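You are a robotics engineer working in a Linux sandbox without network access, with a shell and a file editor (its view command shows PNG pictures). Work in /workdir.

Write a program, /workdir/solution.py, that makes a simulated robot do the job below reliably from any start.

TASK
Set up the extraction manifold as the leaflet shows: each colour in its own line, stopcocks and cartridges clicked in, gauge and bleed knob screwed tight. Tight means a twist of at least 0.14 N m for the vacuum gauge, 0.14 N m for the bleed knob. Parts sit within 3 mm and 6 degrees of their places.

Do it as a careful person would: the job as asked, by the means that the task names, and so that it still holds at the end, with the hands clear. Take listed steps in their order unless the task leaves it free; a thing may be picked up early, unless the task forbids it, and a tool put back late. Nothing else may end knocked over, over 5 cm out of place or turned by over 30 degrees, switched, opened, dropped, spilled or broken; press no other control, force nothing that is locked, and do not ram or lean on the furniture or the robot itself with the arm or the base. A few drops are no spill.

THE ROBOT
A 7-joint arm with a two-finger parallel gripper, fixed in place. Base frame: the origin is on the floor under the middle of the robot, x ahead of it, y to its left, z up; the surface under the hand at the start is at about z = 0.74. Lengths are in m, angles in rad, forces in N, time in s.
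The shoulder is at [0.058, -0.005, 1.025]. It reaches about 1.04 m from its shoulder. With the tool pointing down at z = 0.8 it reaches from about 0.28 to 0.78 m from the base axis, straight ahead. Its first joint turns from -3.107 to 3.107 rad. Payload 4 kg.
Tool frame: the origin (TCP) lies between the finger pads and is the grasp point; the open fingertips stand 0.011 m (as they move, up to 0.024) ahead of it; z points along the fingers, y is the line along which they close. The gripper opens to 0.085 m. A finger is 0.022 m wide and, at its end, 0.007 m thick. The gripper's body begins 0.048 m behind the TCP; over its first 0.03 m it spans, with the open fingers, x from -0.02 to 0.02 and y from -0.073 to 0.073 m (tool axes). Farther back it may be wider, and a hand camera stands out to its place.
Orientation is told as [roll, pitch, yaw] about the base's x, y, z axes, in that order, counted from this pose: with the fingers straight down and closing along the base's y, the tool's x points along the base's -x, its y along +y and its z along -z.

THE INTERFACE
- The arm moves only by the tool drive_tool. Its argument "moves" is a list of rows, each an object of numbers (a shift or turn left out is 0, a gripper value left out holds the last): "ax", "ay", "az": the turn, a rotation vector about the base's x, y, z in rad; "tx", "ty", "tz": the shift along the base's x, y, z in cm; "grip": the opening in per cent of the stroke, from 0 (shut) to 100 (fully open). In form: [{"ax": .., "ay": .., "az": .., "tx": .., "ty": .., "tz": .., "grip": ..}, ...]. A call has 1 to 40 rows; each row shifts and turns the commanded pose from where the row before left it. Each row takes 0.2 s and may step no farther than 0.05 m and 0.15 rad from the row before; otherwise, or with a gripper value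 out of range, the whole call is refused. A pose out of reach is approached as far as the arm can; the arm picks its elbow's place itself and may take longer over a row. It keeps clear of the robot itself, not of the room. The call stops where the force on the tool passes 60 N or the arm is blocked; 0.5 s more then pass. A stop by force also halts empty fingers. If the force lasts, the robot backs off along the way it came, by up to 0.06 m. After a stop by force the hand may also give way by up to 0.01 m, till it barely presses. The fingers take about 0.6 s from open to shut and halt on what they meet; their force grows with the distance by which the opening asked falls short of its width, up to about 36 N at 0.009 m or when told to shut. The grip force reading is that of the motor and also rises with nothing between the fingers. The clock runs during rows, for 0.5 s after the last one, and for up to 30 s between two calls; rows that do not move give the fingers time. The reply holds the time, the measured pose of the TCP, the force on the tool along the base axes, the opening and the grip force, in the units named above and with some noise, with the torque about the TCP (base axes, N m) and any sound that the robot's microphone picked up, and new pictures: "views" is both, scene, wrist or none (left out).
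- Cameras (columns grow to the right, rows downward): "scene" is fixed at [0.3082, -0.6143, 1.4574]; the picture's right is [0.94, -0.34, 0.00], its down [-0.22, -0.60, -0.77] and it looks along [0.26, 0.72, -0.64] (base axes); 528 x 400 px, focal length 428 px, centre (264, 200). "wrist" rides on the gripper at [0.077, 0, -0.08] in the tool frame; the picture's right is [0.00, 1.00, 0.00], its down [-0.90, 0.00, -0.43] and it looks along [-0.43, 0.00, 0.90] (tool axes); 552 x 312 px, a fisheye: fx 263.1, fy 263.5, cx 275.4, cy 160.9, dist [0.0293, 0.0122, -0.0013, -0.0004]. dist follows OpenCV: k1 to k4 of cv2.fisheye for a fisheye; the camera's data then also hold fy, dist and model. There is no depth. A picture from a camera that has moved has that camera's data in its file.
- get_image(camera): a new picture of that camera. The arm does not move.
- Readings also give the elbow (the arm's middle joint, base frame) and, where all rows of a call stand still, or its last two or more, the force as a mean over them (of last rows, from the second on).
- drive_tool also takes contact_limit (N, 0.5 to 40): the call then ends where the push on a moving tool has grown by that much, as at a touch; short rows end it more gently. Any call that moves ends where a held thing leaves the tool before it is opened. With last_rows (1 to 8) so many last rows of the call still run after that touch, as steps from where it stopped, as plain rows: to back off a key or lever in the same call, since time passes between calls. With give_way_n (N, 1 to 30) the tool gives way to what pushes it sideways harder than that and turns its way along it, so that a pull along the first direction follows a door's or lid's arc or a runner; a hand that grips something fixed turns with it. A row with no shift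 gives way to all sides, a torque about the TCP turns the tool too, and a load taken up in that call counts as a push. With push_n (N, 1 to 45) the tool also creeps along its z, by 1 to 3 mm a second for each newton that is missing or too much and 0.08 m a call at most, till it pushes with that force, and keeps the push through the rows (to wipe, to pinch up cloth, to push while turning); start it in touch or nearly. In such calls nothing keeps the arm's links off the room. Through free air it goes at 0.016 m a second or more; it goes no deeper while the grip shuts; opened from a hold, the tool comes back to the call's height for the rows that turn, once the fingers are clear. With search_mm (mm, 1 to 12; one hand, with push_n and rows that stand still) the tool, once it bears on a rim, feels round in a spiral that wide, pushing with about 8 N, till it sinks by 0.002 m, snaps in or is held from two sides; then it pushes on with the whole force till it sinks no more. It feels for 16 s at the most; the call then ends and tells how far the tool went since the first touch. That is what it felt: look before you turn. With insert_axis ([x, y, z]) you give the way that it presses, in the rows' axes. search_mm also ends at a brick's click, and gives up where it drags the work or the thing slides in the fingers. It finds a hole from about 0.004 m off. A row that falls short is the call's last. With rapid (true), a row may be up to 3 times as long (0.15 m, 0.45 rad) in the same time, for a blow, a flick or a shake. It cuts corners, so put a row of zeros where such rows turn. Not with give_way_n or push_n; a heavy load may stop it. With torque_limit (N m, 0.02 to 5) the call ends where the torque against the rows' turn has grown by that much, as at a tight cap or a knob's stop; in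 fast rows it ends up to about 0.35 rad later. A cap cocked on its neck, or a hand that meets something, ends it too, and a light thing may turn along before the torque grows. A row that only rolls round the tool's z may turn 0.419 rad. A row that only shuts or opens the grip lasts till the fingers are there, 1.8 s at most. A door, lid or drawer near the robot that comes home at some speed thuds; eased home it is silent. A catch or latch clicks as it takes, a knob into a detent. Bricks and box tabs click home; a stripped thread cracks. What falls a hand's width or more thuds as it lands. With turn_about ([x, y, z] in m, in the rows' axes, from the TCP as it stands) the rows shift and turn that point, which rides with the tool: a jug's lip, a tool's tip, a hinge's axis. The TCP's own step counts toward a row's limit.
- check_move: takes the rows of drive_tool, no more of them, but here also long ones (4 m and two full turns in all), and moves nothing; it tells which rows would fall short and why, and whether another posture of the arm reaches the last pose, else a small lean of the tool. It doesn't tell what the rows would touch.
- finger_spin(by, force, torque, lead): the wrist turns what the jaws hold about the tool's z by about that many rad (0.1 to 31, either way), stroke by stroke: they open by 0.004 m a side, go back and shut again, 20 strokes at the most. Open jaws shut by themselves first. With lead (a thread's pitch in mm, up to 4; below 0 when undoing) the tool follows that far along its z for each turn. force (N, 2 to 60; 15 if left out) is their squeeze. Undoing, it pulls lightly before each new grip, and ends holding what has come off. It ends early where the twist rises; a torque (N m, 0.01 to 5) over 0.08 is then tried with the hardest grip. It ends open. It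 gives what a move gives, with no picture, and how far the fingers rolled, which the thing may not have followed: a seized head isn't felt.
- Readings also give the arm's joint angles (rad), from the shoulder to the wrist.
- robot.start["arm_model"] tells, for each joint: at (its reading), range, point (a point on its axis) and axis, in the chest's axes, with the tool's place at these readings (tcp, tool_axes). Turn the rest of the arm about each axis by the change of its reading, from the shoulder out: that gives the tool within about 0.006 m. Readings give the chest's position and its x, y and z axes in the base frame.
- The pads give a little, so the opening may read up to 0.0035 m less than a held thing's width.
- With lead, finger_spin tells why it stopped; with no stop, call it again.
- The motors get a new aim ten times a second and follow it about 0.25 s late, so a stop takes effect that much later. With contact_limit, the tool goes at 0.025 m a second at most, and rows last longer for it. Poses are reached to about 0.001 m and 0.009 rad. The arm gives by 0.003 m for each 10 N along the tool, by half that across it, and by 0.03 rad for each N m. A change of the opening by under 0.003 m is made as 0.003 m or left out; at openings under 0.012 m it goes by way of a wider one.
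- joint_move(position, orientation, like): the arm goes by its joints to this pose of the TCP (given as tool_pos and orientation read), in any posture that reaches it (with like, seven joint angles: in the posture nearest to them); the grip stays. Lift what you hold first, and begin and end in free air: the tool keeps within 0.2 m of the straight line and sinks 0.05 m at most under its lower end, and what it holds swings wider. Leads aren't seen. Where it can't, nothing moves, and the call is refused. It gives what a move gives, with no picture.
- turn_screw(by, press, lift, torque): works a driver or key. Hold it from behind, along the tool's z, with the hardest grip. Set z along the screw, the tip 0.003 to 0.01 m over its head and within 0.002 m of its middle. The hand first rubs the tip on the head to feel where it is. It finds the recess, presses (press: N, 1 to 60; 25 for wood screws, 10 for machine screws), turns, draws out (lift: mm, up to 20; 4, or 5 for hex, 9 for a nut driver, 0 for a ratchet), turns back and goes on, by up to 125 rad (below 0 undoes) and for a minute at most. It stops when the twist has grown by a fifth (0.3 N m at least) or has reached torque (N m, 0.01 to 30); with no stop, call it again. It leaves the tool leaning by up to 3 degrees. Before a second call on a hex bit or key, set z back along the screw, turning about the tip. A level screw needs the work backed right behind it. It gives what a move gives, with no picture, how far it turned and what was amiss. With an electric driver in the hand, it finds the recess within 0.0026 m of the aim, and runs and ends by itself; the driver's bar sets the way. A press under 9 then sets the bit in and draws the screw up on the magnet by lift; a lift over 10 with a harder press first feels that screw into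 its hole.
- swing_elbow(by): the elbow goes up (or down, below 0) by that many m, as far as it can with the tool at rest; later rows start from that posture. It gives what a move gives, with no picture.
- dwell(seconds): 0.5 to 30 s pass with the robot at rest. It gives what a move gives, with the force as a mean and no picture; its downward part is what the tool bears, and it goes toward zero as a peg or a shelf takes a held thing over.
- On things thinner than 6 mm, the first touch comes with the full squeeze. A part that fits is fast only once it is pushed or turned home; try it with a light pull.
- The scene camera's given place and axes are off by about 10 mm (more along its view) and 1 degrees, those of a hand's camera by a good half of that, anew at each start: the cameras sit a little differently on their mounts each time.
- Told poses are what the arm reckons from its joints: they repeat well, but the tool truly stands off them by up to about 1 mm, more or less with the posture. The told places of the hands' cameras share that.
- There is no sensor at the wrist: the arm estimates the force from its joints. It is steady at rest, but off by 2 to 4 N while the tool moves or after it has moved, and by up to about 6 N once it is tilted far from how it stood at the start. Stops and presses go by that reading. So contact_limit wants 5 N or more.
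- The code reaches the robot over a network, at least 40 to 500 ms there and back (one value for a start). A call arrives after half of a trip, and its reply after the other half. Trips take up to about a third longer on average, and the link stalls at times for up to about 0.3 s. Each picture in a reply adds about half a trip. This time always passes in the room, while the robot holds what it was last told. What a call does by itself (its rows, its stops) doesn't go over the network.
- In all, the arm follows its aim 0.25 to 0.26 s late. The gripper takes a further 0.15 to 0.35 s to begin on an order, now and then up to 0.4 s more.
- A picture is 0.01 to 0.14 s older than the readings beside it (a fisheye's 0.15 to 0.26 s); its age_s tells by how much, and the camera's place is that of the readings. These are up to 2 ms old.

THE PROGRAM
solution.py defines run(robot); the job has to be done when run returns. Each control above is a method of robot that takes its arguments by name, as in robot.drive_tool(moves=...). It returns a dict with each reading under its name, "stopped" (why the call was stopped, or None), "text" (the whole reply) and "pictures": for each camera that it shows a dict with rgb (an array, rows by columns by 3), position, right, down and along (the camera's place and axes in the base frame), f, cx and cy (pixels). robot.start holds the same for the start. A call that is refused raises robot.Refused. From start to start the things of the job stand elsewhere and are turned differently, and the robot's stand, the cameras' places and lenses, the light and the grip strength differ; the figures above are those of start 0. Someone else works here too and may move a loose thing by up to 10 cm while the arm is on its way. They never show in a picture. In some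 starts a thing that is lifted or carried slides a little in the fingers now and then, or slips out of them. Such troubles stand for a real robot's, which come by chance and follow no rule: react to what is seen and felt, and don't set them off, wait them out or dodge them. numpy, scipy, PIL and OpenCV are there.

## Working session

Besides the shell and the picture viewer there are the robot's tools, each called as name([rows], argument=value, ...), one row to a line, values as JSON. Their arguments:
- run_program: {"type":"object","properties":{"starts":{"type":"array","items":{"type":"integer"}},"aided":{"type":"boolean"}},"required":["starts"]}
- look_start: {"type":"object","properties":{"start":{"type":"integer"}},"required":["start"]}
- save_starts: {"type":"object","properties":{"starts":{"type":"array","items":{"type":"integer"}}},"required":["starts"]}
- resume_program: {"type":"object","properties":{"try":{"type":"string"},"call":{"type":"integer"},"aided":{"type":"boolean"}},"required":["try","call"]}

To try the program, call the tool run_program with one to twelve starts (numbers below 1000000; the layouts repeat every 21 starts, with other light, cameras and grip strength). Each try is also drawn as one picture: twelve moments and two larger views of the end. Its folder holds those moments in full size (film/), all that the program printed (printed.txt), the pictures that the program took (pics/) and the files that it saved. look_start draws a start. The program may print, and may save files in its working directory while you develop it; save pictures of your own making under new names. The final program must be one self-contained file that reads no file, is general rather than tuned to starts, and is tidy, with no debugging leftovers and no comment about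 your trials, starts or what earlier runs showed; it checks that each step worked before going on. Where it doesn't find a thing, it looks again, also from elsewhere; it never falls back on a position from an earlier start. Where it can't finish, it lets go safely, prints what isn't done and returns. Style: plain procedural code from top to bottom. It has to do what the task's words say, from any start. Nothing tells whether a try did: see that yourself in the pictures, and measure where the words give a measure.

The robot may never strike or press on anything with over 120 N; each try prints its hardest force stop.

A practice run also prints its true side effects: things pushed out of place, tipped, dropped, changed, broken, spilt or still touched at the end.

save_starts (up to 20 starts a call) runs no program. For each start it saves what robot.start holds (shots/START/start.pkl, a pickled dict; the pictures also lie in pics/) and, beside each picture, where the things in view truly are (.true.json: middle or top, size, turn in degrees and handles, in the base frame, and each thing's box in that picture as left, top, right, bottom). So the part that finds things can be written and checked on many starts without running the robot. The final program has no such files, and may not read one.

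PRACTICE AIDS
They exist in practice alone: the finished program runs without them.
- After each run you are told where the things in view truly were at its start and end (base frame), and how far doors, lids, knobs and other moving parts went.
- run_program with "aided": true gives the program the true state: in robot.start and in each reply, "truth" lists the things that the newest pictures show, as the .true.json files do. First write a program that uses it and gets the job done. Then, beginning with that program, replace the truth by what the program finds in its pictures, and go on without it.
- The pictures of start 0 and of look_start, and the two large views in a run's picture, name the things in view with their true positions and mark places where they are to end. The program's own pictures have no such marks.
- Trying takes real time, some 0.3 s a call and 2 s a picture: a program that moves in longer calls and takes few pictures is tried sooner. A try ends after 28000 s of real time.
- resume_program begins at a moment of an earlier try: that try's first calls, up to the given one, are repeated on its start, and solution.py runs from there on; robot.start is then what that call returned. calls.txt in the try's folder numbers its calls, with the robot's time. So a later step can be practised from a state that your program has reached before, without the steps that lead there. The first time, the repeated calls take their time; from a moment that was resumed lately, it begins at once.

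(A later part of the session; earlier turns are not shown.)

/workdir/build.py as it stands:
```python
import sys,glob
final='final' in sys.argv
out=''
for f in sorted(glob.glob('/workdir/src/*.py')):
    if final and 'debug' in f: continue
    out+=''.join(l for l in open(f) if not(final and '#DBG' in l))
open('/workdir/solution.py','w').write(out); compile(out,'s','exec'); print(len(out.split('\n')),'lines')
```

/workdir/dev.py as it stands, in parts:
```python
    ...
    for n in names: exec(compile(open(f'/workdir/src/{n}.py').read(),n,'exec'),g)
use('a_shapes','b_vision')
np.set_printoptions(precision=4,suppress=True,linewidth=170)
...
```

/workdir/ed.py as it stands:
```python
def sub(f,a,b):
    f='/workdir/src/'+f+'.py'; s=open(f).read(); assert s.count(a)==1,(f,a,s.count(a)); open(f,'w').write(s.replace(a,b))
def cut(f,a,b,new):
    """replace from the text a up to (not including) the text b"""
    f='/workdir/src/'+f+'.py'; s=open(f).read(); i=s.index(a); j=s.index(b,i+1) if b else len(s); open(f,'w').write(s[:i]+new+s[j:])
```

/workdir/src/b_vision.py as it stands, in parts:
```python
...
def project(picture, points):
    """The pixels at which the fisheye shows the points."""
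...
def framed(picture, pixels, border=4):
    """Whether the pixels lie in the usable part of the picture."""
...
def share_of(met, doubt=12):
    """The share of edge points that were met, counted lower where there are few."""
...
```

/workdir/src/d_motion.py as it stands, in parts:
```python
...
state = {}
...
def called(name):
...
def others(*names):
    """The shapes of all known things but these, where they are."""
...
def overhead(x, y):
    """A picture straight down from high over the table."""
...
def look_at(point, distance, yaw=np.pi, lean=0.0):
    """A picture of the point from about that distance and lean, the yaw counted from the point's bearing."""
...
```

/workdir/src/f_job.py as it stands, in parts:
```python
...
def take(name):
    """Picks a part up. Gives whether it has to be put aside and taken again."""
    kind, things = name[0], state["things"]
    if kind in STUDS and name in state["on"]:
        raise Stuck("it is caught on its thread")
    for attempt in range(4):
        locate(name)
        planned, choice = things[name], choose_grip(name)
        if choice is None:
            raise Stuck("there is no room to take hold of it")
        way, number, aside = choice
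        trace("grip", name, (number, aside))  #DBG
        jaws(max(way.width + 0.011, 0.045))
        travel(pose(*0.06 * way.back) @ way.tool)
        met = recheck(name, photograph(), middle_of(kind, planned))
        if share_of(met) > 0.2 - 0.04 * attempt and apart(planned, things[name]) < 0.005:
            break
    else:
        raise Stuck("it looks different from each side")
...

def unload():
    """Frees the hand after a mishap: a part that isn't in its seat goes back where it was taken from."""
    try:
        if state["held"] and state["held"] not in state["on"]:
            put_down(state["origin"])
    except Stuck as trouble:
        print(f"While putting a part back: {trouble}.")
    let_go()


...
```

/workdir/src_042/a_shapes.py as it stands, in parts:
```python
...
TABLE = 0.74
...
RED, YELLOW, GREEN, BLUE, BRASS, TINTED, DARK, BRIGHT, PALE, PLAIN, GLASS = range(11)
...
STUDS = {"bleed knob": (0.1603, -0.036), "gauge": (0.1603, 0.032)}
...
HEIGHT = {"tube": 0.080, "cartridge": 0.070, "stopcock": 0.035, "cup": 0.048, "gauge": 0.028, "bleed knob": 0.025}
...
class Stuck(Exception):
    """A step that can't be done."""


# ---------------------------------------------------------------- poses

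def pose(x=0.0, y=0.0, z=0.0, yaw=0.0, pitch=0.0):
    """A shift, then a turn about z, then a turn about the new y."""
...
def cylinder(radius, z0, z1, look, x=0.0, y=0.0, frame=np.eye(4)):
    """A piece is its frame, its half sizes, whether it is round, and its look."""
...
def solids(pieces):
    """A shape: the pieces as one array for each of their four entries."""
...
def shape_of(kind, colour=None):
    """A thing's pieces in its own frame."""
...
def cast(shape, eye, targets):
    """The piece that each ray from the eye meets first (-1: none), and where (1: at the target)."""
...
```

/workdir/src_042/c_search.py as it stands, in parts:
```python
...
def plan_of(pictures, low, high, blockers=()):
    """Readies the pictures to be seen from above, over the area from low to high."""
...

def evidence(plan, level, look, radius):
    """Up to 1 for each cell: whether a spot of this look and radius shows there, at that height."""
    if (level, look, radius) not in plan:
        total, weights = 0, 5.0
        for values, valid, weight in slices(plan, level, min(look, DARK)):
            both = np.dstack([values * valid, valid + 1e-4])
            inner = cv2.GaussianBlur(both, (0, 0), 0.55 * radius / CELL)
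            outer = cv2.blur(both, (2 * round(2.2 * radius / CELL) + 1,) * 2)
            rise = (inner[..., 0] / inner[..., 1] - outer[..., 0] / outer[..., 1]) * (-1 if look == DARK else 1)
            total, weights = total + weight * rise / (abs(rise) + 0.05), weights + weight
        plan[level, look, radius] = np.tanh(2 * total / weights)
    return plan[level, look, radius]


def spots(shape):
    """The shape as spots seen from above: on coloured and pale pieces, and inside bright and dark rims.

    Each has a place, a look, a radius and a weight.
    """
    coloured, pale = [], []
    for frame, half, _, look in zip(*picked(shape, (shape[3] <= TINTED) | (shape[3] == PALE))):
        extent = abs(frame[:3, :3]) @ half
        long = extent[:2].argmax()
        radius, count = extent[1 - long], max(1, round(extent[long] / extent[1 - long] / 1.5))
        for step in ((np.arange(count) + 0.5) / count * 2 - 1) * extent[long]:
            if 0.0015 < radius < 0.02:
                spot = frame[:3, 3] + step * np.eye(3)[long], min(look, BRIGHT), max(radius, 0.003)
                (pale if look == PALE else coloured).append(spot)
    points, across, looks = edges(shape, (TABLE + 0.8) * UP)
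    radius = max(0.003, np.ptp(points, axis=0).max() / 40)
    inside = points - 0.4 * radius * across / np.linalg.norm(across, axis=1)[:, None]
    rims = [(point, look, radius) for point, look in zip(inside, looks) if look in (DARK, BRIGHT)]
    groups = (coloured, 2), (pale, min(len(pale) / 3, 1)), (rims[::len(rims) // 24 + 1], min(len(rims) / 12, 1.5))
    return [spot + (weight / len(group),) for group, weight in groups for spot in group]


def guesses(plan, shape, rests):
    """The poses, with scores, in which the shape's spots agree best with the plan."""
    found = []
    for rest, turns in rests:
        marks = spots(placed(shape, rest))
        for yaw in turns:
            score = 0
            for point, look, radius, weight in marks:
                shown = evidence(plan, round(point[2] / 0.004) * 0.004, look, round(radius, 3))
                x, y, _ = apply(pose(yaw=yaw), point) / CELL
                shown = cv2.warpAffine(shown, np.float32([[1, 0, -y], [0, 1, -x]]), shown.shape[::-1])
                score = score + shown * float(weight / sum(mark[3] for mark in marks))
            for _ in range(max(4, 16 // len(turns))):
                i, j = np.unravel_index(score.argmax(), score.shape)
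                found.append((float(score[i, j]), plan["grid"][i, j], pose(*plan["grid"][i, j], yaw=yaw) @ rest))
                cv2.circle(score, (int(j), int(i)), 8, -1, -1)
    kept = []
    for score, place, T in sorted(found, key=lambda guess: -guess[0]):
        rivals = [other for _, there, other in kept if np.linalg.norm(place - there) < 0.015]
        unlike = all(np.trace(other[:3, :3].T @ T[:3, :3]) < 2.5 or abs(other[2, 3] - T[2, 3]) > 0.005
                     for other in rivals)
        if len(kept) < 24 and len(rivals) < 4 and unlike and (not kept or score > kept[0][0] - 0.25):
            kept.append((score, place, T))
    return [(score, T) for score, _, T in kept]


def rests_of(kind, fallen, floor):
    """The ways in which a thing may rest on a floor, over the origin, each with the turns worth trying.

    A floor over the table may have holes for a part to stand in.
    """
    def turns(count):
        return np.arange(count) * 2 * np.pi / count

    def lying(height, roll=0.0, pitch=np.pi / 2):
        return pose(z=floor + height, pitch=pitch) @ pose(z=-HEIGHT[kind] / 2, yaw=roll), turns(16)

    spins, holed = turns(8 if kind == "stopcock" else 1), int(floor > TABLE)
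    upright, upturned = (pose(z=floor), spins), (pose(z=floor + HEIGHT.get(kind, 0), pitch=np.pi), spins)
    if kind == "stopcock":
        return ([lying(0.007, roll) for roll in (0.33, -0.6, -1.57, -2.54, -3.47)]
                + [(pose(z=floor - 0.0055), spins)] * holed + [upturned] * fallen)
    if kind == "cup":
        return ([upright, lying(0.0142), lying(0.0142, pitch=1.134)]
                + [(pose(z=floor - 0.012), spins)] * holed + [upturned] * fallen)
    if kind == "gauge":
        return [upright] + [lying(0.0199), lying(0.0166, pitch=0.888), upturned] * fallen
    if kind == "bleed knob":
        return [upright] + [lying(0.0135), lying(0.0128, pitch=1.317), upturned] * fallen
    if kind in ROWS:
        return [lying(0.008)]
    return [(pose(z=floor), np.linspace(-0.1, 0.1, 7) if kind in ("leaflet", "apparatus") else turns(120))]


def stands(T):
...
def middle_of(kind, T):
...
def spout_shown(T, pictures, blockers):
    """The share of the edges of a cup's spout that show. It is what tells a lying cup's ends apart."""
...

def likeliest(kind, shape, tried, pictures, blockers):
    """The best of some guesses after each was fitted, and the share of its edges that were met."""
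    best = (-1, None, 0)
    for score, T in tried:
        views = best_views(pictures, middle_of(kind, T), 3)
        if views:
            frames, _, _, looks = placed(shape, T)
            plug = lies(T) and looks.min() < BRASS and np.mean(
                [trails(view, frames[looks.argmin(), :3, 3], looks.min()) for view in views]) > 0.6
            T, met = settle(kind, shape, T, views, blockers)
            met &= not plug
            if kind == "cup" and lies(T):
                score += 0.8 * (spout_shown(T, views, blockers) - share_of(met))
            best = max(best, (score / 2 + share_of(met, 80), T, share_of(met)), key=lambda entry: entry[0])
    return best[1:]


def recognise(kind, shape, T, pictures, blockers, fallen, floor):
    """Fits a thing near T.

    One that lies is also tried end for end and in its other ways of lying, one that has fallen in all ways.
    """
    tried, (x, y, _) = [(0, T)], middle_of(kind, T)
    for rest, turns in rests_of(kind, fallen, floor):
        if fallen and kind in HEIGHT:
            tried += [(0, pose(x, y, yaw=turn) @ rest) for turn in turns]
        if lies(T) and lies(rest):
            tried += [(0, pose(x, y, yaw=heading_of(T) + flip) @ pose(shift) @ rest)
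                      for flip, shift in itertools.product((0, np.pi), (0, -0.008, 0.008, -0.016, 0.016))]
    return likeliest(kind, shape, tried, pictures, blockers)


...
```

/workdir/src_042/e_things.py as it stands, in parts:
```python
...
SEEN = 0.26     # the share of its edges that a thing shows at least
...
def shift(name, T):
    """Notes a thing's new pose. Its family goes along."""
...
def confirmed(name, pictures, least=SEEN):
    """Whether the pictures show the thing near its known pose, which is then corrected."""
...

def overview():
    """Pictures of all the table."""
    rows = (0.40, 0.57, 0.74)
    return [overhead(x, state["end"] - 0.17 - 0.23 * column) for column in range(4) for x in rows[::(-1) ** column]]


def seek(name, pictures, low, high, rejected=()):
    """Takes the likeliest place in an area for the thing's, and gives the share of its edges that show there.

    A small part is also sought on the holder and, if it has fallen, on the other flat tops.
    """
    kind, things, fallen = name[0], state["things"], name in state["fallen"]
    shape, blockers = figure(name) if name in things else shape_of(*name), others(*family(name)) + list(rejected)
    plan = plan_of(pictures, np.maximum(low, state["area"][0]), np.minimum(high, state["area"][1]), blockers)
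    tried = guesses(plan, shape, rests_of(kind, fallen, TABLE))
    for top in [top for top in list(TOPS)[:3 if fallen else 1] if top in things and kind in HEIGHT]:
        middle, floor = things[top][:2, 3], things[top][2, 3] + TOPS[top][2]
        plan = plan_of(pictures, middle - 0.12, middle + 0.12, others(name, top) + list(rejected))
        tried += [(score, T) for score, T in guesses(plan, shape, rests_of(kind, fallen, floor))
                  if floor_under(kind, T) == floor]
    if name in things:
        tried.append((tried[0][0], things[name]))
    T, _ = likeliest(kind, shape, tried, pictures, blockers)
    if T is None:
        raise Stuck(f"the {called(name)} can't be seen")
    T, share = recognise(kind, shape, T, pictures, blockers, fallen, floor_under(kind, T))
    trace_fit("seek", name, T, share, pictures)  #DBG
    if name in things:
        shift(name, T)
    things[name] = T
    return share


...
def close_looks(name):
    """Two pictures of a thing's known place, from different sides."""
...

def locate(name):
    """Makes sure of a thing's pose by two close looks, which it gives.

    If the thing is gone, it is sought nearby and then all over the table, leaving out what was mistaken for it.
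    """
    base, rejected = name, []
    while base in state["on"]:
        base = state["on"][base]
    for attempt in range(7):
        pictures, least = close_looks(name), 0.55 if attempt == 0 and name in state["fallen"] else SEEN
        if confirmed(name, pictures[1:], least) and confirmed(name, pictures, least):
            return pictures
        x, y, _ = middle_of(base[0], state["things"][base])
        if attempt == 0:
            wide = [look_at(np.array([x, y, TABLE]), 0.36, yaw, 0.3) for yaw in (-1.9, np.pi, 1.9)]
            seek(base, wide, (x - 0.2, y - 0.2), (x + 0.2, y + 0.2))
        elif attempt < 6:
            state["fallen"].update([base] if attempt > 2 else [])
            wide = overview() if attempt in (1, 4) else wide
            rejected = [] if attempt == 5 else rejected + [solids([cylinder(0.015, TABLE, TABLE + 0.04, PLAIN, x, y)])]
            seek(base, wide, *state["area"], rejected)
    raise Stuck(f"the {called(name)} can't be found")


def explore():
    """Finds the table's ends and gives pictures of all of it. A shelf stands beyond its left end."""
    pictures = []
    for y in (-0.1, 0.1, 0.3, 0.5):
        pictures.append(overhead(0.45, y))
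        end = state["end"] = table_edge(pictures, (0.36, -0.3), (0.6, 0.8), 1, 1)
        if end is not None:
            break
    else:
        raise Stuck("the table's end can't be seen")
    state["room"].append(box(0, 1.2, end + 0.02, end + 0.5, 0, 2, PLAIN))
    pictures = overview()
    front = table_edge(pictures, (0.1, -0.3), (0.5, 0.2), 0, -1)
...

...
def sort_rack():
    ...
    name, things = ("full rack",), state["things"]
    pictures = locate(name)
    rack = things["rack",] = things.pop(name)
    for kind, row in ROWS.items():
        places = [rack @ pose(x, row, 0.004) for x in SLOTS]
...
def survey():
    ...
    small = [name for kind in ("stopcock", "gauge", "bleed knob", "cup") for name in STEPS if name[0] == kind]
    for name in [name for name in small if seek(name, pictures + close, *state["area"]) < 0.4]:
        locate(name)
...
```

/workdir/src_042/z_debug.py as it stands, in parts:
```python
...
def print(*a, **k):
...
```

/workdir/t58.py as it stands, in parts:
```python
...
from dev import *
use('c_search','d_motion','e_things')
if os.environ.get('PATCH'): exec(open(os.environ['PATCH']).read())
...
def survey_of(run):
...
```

```bash
cd /workdir && cat > pc.py <<'EOF'
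A_,B_=map(float,os.environ['AB'].split(','))
def best_views(pictures, point, count):
    def drawback(picture):
        way, (u, v) = picture["pose"][:3, 3] - point, project(picture, point).astype(int)
        glare = np.mean(picture["layers"][DARK, v - 20:v + 20, u - 20:u + 20] > B_)
        return np.linalg.norm(way) * (1 + A_ * glare) * (1.3 if way[2] > 0.93 * np.linalg.norm(way) else 1)

    shown = [p for p in pictures if framed(p, project(p, point), 20)
             and cast(p["fingers"], p["pose"][:3, 3], point[None])[1][0] > 1]
    return sorted(shown, key=drawback)[:count]
EOF
export OMP_NUM_THREADS=1 OPENBLAS_NUM_THREADS=1
R="049_start2098 049_start2102 049_start2064 049_start2118 049_start2012 049_start2047"
(python3 t58.py cup,gauge $R > v/a.txt 2>&1 & PATCH=pc.py AB=1,0.92 python3 t58.py cup,gauge $R > v/b.txt 2>&1; wait); cat v/a.txt; echo; cat v/b.txt; python3 lg.py 049_start2102 40 100 | grep -i cup | cut -c1-140
```

```text
2098 0.48 0.30 0.16? 0.37 0.25f 0.33
2102 0.75 0.72 0.65 0.21? 0.18f 0.49
2064 0.70 0.72 0.68 0.61 0.19f 0.56
2118 0.65 0.64 0.68 0.64 0.19f 0.59
2012 0.61 0.58 0.55 0.57 0.25f 0.38?
2047 0.77 0.74 0.71 0.27 0.24f 0.56

2098 0.48 0.45 0.16? 0.33 0.37 0.33
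2102 0.72 0.72 0.65 0.22? 0.15f 0.59
2064 0.70 0.72 0.68 0.61 0.19f 0.56
2118 0.65 0.65 0.68 0.64 0.19f 0.59
2012 0.60 0.58 0.54 0.57 0.25f 0.33?
2047 0.73 0.69 0.71 0.30 0.24f 0.56
47 seek #28 cup0 0.75  at 0.485 -0.269 0.740 0 T:-0.0,0.4,0.0
47 seek #29 cup1 0.72  at 0.711 -0.340 0.740 0 T:0.4,1.1,0.0
47 seek #30 cup2 0.65  at 0.542 -0.362 0.740 0 T:0.8,0.3,0.0
47 seek #31 cup3 0.20  at 0.437 -0.564 0.754 175 lying T:none
53 confirm #32 cup3 0.12 d -7.6,9.3,-10.1 r -0.1,25.0,9.8 T:none
60 seek #33 cup3 0.28 d 55.8,125.6,-0.0 r 0.2,0.0,-177.4 at 0.493 -0.438 0.754 -2 lying T:none
65 confirm #34 cup3 0.10 d -12.2,-8.9,0.1 r -0.0,0.1,19.9 T:none
90 seek #35 cup3 0.56 d -60.1,416.7,-14.1 r -1.7,-89.9,1.7 at 0.433 -0.022 0.740 0 T:0.5,0.4,0.0
95 confirm #36 cup3 0.78 d -0.0,0.4,0.0 r 0.0,0.0,0.0 T:0.5,0.8,0.0
95 confirm #37 cup3 0.74 d -0.1,-0.5,0.0 r 0.0,0.0,0.0 T:0.4,0.3,0.0
```

```bash
cd /workdir && cat >> pc.py <<'EOF'
_src=open('/workdir/src/c_search.py').read()
_src=_src[_src.index('def likeliest'):_src.index('def recognise')]
_src=_src.replace("(spout_shown(T, views, blockers) - share_of(met))","min(spout_shown(T, views, blockers) - share_of(met), share_of(met) / 3)")
if os.environ.get('V'): _src=_src.replace("            best = max(","            print(np.round(middle_of(kind,T),3),stands(T),'%.2f %.2f %.2f'%(score,share_of(met),score/2+share_of(met,80)))\n            best = max(")
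exec(_src)
EOF
export OMP_NUM_THREADS=1 OPENBLAS_NUM_THREADS=1
R="049_start2098 049_start2102 049_start2064 049_start2118 049_start2012 049_start2047"
(PATCH=pc.py AB=0,0.92 python3 t58.py cup $R > v/a.txt 2>&1 & PATCH=pc.py AB=1,0.92 python3 t58.py cup $R > v/b.txt 2>&1; wait); cat v/a.txt; echo; cat v/b.txt; python3 t59.py 049_start2102 | tail -4
```

```text
2098 0.48 0.30 0.37 0.26? 0.25f
2102 0.75 0.72 0.65 0.22? 0.24f
2064 0.70 0.72 0.68 0.61 0.22f
2118 0.65 0.64 0.68 0.64 0.22f
2012 0.61 0.58 0.55 0.57 0.25f
2047 0.77 0.74 0.71 0.30 0.23f

2098 0.48 0.45 0.33 0.37 0.26f
2102 0.72 0.72 0.65 0.26? 0.24f
2064 0.70 0.72 0.68 0.61 0.22f
2118 0.65 0.65 0.68 0.64 0.22f
2012 0.60 0.58 0.54 0.57 0.25f
2047 0.73 0.69 0.71 0.31? 0.23f
[0.432, -0.022, 0.764] 0.3722952
[0.485, -0.269, 0.764] 0.69462866
[0.711, -0.341, 0.764] 0.75551224
[0.541, -0.362, 0.764] 0.6838141
```

View /workdir/v/m.png

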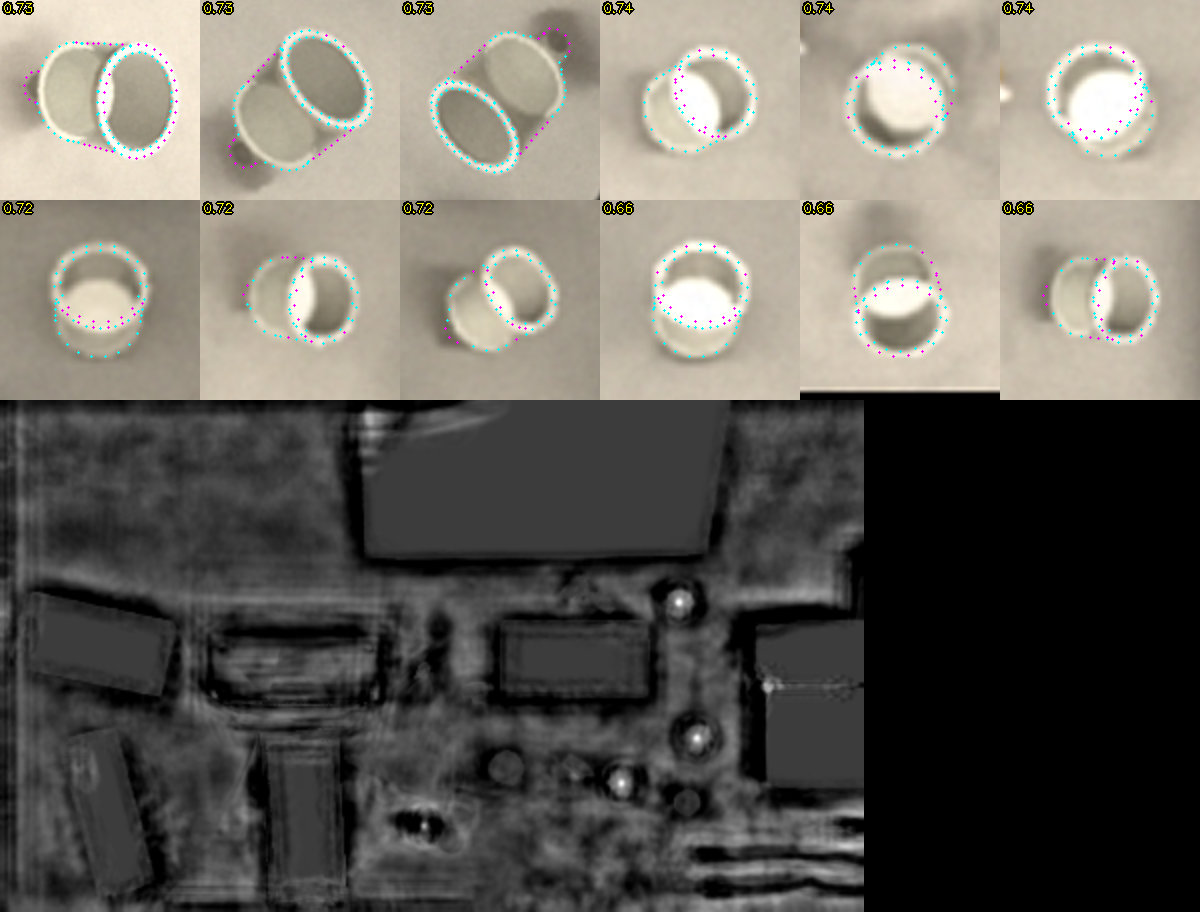

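```bash
cd /workdir && cat > t61.py <<'EOF'
from t58 import *
import t58
SRC=open('/workdir/src/c_search.py').read()
EV=SRC[SRC.index('def evidence'):SRC.index('def spots')]
GU=SRC[SRC.index('def guesses'):SRC.index('def rests_of')].replace("len(kept) < 24","len(kept) < 80").replace("- 0.25)","- 9)")
K="np.ones((%d,%d),np.uint8)"
V={'old':EV,
 'both5':EV.replace("            both =","            if look==BRIGHT: values=cv2.morphologyEx(values,cv2.MORPH_CLOSE,"+K%(5,5)+")\n            both ="),
 'pale5':EV.replace("            both =","            if look==BRIGHT and radius>.004: values=cv2.morphologyEx(values,cv2.MORPH_CLOSE,"+K%(5,5)+")\n            both ="),
 'out5':EV.replace("            outer =","            if look==BRIGHT: both[...,0]=cv2.morphologyEx(values,cv2.MORPH_CLOSE,"+K%(5,5)+")*valid\n            outer ="),
 'far':EV}
exec(GU,t58.__dict__)
for run in sys.argv[1:]:
    D,n,ps,truth=survey_of(run); kind='cup'
    m=next(i for i,f in enumerate(D['fits']) if f['name'][0]==kind)
    state['things']={k:T for k,T in D['fits'][m]['things'].items() if k[0]!=kind}
    cups=[np.array(t['centre']) for t in truth if 'cup' in t['name']]
    views=plan_of(ps,*state['area'],others()); out=[]
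    for v,src in V.items():
        exec(src,t58.__dict__); plan=dict(grid=views['grid'],views=views['views'][:12 if v=='far' else 99])
        g=t58.guesses(plan,shape_of('cup'),rests_of('cup',False,TABLE))
        d=np.array([[np.linalg.norm(middle_of('cup',T)-c) for c in cups] for s,T in g]); false=d.min(1)>.03
        ranks=[int(false[:np.argmax(d[:,k]<.012)].sum()) if (d[:,k]<.012).any() else 99 for k in range(len(cups))]
        out.append(v+' '+','.join(map(str,sorted(ranks)[-2:])))
    print(run.split('start')[1],' | '.join(out),flush=True)
EOF
export OMP_NUM_THREADS=1 OPENBLAS_NUM_THREADS=1
ls runs | grep -E "^(049|042|038)_" > v/runs.txt; wc -l v/runs.txt
time (python3 t61.py $(sed -n '1~2p' v/runs.txt) > v/a.txt 2>&1 & python3 t61.py $(sed -n '2~2p' v/runs.txt) > v/b.txt 2>&1; wait); cat v/a.txt v/b.txt | grep -v "old 0,0 | both5 0,0 | pale5 0,0 | out5 0,0 | far 0,0"
```

```text
36 v/runs.txt
13 old 0,0 | both5 0,0 | pale5 0,0 | out5 0,7 | far 0,0
42 old 0,0 | both5 0,0 | pale5 0,0 | out5 7,53 | far 0,0
44 old 0,46 | both5 2,14 | pale5 0,36 | out5 55,99 | far 0,0
52 old 0,6 | both5 0,4 | pale5 0,1 | out5 61,61 | far 0,0
60 old 0,0 | both5 0,0 | pale5 0,0 | out5 11,15 | far 0,0
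1008 old 0,0 | both5 0,0 | pale5 0,0 | out5 3,29 | far 0,0
1011 old 0,0 | both5 0,0 | pale5 0,0 | out5 47,99 | far 0,0
1016 old 0,0 | both5 0,0 | pale5 0,0 | out5 0,10 | far 0,0
1019 old 0,0 | both5 0,0 | pale5 0,0 | out5 0,37 | far 0,0
1022 old 1,3 | both5 1,4 | pale5 1,3 | out5 65,99 | far 0,0
1025 old 0,0 | both5 0,0 | pale5 0,0 | out5 0,19 | far 0,0
1017 old 0,0 | both5 0,1 | pale5 0,0 | out5 0,24 | far 0,0
2021 old 0,0 | both5 0,0 | pale5 0,0 | out5 2,7 | far 0,0
2044 old 0,0 | both5 0,0 | pale5 0,0 | out5 0,99 | far 0,0
2064 old 0,0 | both5 0,0 | pale5 0,0 | out5 8,15 | far 0,0
2095 old 0,0 | both5 0,0 | pale5 0,0 | out5 0,61 | far 0,0
2102 old 0,37 | both5 0,6 | pale5 0,30 | out5 12,99 | far 0,0
34 old 0,2 | both5 0,0 | pale5 0,1 | out5 0,31 | far 0,0
43 old 0,0 | both5 0,0 | pale5 0,0 | out5 2,5 | far 0,0
47 old 0,0 | both5 0,0 | pale5 0,0 | out5 0,2 | far 0,0
49 old 0,0 | both5 0,0 | pale5 0,0 | out5 0,70 | far 0,0
57 old 9,17 | both5 3,10 | pale5 4,7 | out5 99,99 | far 0,0
61 old 0,0 | both5 0,0 | pale5 0,0 | out5 0,5 | far 0,0
1009 old 0,0 | both5 0,0 | pale5 0,0 | out5 1,45 | far 0,0
1012 old 0,0 | both5 0,0 | pale5 0,0 | out5 7,15 | far 0,0
1017 old 0,2 | both5 0,3 | pale5 0,1 | out5 0,37 | far 0,0
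1020 old 0,0 | both5 0,0 | pale5 0,0 | out5 0,5 | far 0,0
1024 old 0,1 | both5 1,5 | pale5 0,1 | out5 13,45 | far 0,0
1026 old 0,0 | both5 0,0 | pale5 0,0 | out5 9,19 | far 0,0
2012 old 0,0 | both5 0,0 | pale5 0,0 | out5 0,2 | far 0,0
2032 old 1,1 | both5 1,2 | pale5 1,1 | out5 14,26 | far 0,1
2047 old 0,0 | both5 0,0 | pale5 0,0 | out5 3,7 | far 0,0
2091 old 0,0 | both5 0,0 | pale5 0,0 | out5 0,9 | far 0,0
2098 old 4,22 | both5 14,29 | pale5 3,12 | out5 52,99 | far 4,13
2118 old 0,0 | both5 0,0 | pale5 0,0 | out5 0,10 | far 0,0
real	1m30.547s
user	2m57.427s
sys	0m1.114s
```

```bash
cd /workdir && export OMP_NUM_THREADS=1 OPENBLAS_NUM_THREADS=1
cat > pd.py <<'EOF'
exec(open('/workdir/pc.py').read())
_seek=seek
def seek(name,ps,*a): return _seek(name,ps[:12],*a)
EOF
(timeout 3000 python3 t58.py stopcock,gauge,"bleed knob",cup $(cat v/runs.txt) > v/a.txt 2>&1 & PATCH=pd.py AB=1,0.92 timeout 3000 python3 t58.py stopcock,gauge,"bleed knob",cup $(cat v/runs.txt) > v/b.txt 2>&1; wait); paste -d'|' v/a.txt v/b.txt | sed 's/0\.//g'
```

```text
Still running in the background as job /tmp/bash_jobs.1000/26d3f8a914d4 (pid 14134).
```

```bash
cd /workdir; cat /tmp/bash_jobs.1000/26d3f8a914d4/rc 2>/dev/null; wc -l v/a.txt v/b.txt; pgrep -fa t58.py | cut -c1-80; paste -d'|' v/a.txt v/b.txt | sed 's/0\.//g'
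```

```text
0
  36 v/a.txt
  36 v/b.txt
  72 total
13 75 75 79 71 47 70 64 65 66 64 22f|13 75 74 61 78 58 68 74 69 65 64 23f
34 77 79 79 73 52 67 72 69 63 61 18f|34 79 76 67 79 64 63 72 69 67 70 21f
42 65 71 63 77 47 81 67 65 67 59 21f|42 65 71 63 77 58 78 67 65 63 67 23f
43 54 75 74 66 46 80 77 67 77 66 24f|43 66 75 72 73 54 80 70 72 77 68 24f
44 78 57 74 75 50 74 64 54 46 34? 31f|44 81 65 75 75 52 77 69 61 54 57 34f
47 76 61 82 69 55 79 68 60 58 49 17f|47 76 77 66 62 72 71 62 58 57 40 20f
48 77 77 67 68 57 83 70 67 67 61 20f|48 79 77 72 78 60 73 80 72 74 67 24f
49 74 76 75 69 49 83 65 70 62 60 20f|49 70 78 68 71 60 71 65 66 62 61 26f
52 55 62 62 75 40 89 69 49 48 26 24f|52 77 71 84 84 38 72 69 57 49 49 24f
57 81 74 80 72 54 81 70 76 63 60 29f|57 75 74 80 72 67 77 70 68 62 53 29f
60 83 75 76 73 64 83 69 74 71 65 13f|60 83 75 76 74 64 83 74 71 64 65 18f
61 70 65 77 78 46 73? 73 67 63 55 28f|61 70 64 67 80 58 73? 67 63 62 61 28f
1008 80 76 66 82 48 82? 79 72 75 71 13f|1008 80 76 66 82 62 81? 79 76 72 75 21f
1009 55 67 74 63 32 75 64 55 63 39 18f|1009 55 67 63 71 52 75 64 55 63 45 20f
1011 80 74 78 73 58 81 81 80 75 71 22f|1011 83 78 78 78 62 80 80 81 75 77 21f
1012 77 72 67 78 59 77 78 79 74 74 18f|1012 77 67 67 78 60 77 79 80 75 74 23f
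1016 78 71 63 72 44 79 74 73 77 72 22f|1016 78 71 66 72 65 74 73 72 73 73 27f
1017 71? 73 71? 75? 42? 88? 69 64 60 59 16f|1017 79? 73 71? 71? 47? 76? 58 59 57 62 27f
1019 85 71 75 77 67 85 74 72 70 60 18f|1019 75 71 72 77 69 81 77 76 74 74 24f
1020 81 74 78 82 48 69 77 79 73 71 22f|1020 81 74 76 79 56 69 77 79 77 72 23f
1022 78 73 63 66 54 66 72 74 71 62 24f|1022 78 67 65 66 60 66 72 65 68 62 21f
1024 73 78 67 70 48 77 67 58 58 48 28f|1024 73 79 67 79 62 71 62 57 58 58 20f
1025 69 71 73 72 50 82 76 76 76 70 28f|1025 81 70 73 73 57 72 76 76 76 66 22f
1026 87 74 73 69 66 83 75 76 79 81 29f|1026 85 74 73 78 66 77 79 76 75 81 24f
1017 74 72 70 75 44 88 70 68 60 50 17f|1017 78 73 70 73 49 77 61 55 67 62 20f
2012 69 67 65 68 38? 69 61 58 55 57 25f|2012 69 62 69 64 56? 71 60 58 54 57 20f
2021 77 60 79 70 55 76 77 71 68 29 12f|2021 77 74 70 67 57 78 78 71 73 44 22f
2032 80 76 63 72 49 70 65 57 55 57 24f|2032 80 70 63 75 63 69 67 57 63 56 19f
2044 71 60 75 69 51 86 55 59 56 50 12f|2044 69 66 63 60 58 80 60 55 55 52 19f
2047 56 69 80 75 56 79 77 74 71 27 24f|2047 62 69 85 79 53 65 77 73 69 41 23f
2064 80 68 65 64 56 83 70 72 68 61 19f|2064 75 68 67 73 62 70 79 70 72 68 21f
2091 68 64 71 74 58 76 75 63 64 59 21f|2091 68 69 71 80 58 76 75 70 63 64 21f
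2095 79 71 77 71 51 84 63 64 66 60 18f|2095 79 71 77 81 67 73 63 68 60 55 22f
2098 32 50? 74? 65? 33 73? 48 30 16? 37 25f|2098 68 63? 74? 65? 26 76? 48 45 33 37 26f
2102 85 69 78 72 49 78 75 72 65 21? 18f|2102 84 79 78 72 59 78 72 72 65 69 22f
2118 81 76 77 71 59 84 65 64 68 64 19f|2118 80 78 77 72 59 84 69 68 64 54 20f
```

```bash
cd /workdir && cat > e1.py <<'EOF'
from ed import *
cut('c_search','def best_views','    shown = [p','''def best_views(pictures, point, count):
    """The nearest pictures that show the point. Those from straight above or with glare around it come later."""
    def drawback(picture):
        way, (u, v) = picture["pose"][:3, 3] - point, project(picture, point).astype(int)
        glare = np.mean(picture["layers"][DARK, v - 20:v + 20, u - 20:u + 20] > 0.92)
        return np.linalg.norm(way) * (1 + glare) * (1.3 if way[2] > 0.93 * np.linalg.norm(way) else 1)

''')
sub('c_search',"(spout_shown(T, views, blockers) - share_of(met))","min(spout_shown(T, views, blockers) - share_of(met), share_of(met) / 3)")
sub('a_shapes','''    """A step that can't be done."""
''','''    """A step that can't be done."""


class Lost(Stuck):
    """A thing that can't be found anywhere."""
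''')
cut('e_things','def overview','def seek','''def overview(between=False):
    """Pictures of all the table, from a grid of places over it or from between these."""
    rows, columns = (np.arange(between / 2, count + 0.1) for count in (2, 3))
    return [overhead(0.40 + 0.17 * row, state["end"] - 0.17 - 0.23 * column)
            for column in columns for row in rows[::(-1) ** int(column)]]


''')
sub('e_things','''    if name in things:
        tried.append(''','''    if name in things and not (rejected and kind in HEIGHT):
        tried.append(''')
cut('e_things','def locate','def explore','''def in_sight(name, least=SEEN):
    """Whether close looks show a thing near its known pose, which is then corrected."""
    pictures = close_looks(name)
    return confirmed(name, pictures[1:], least) and confirmed(name, pictures, least)


def locate(name):
    """Makes sure of a thing's pose.

    If it is gone, it is sought (with what it stands in) nearby and then all over the table,
    leaving out what was mistaken for it.
    """
    if in_sight(name, 0.55 if name in state["fallen"] else SEEN):
        return
    base = name
    while base in state["on"]:
        base = state["on"][base]
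    known = state["things"][base]
    x, y, _ = middle_of(base[0], known)
    pictures = [look_at(np.array([x, y, TABLE]), 0.36, yaw, 0.3) for yaw in (-1.9, np.pi, 1.9)]
    seek(base, pictures, (x - 0.2, y - 0.2), (x + 0.2, y + 0.2))
    if in_sight(name):
        return
    for between, tries in ((False, 2), (True, 4), (False, 8)):
        shift(base, known)
        pictures, rejected = overview(between), []
        for _ in range(tries):
            seek(base, pictures, *state["area"], rejected)
            if in_sight(name):
                return
            x, y, z = middle_of(base[0], state["things"][base])
            rejected.append(solids([cylinder(0.02, z - 0.02, z + 0.02, PLAIN, x, y)]))
        state["fallen"].add(base)
    shift(base, known)
    raise Lost(f"the {called(name)} can't be found")


''')
sub('e_things','''    pictures = locate(name)
    rack = things["rack",] = things.pop(name)
''','''    locate(name)
    pictures = close_looks(name)
    confirmed(name, pictures)
    rack = things["rack",] = things.pop(name)
''')
sub('e_things','seek(name, pictures + close, *state["area"]) < 0.4','seek(name, pictures, *state["area"]) < 0.4')
sub('f_job','''            unload()
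            if kind not in STUDS:
''','''            unload()
            if isinstance(trouble, Lost) and name not in state["on"]:
                break
            if kind not in STUDS:
''')
EOF
python3 e1.py; python3 build.py; grep -n "Lost\|locate(" src/*.py
```

```text
1965 lines
src/a_shapes.py:51:class Lost(Stuck):
src/e_things.py:113:def locate(name):
src/e_things.py:141:    raise Lost(f"the {called(name)} can't be found")
src/e_things.py:179:    locate(name)
src/e_things.py:217:        locate(name)
src/f_job.py:129:        locate(name)
src/f_job.py:313:        locate((part.host,))
src/f_job.py:487:                locate((PARTS[kind].host,))
src/f_job.py:506:            if isinstance(trouble, Lost) and name not in state["on"]:
src/f_job.py:629:            locate(name)
```

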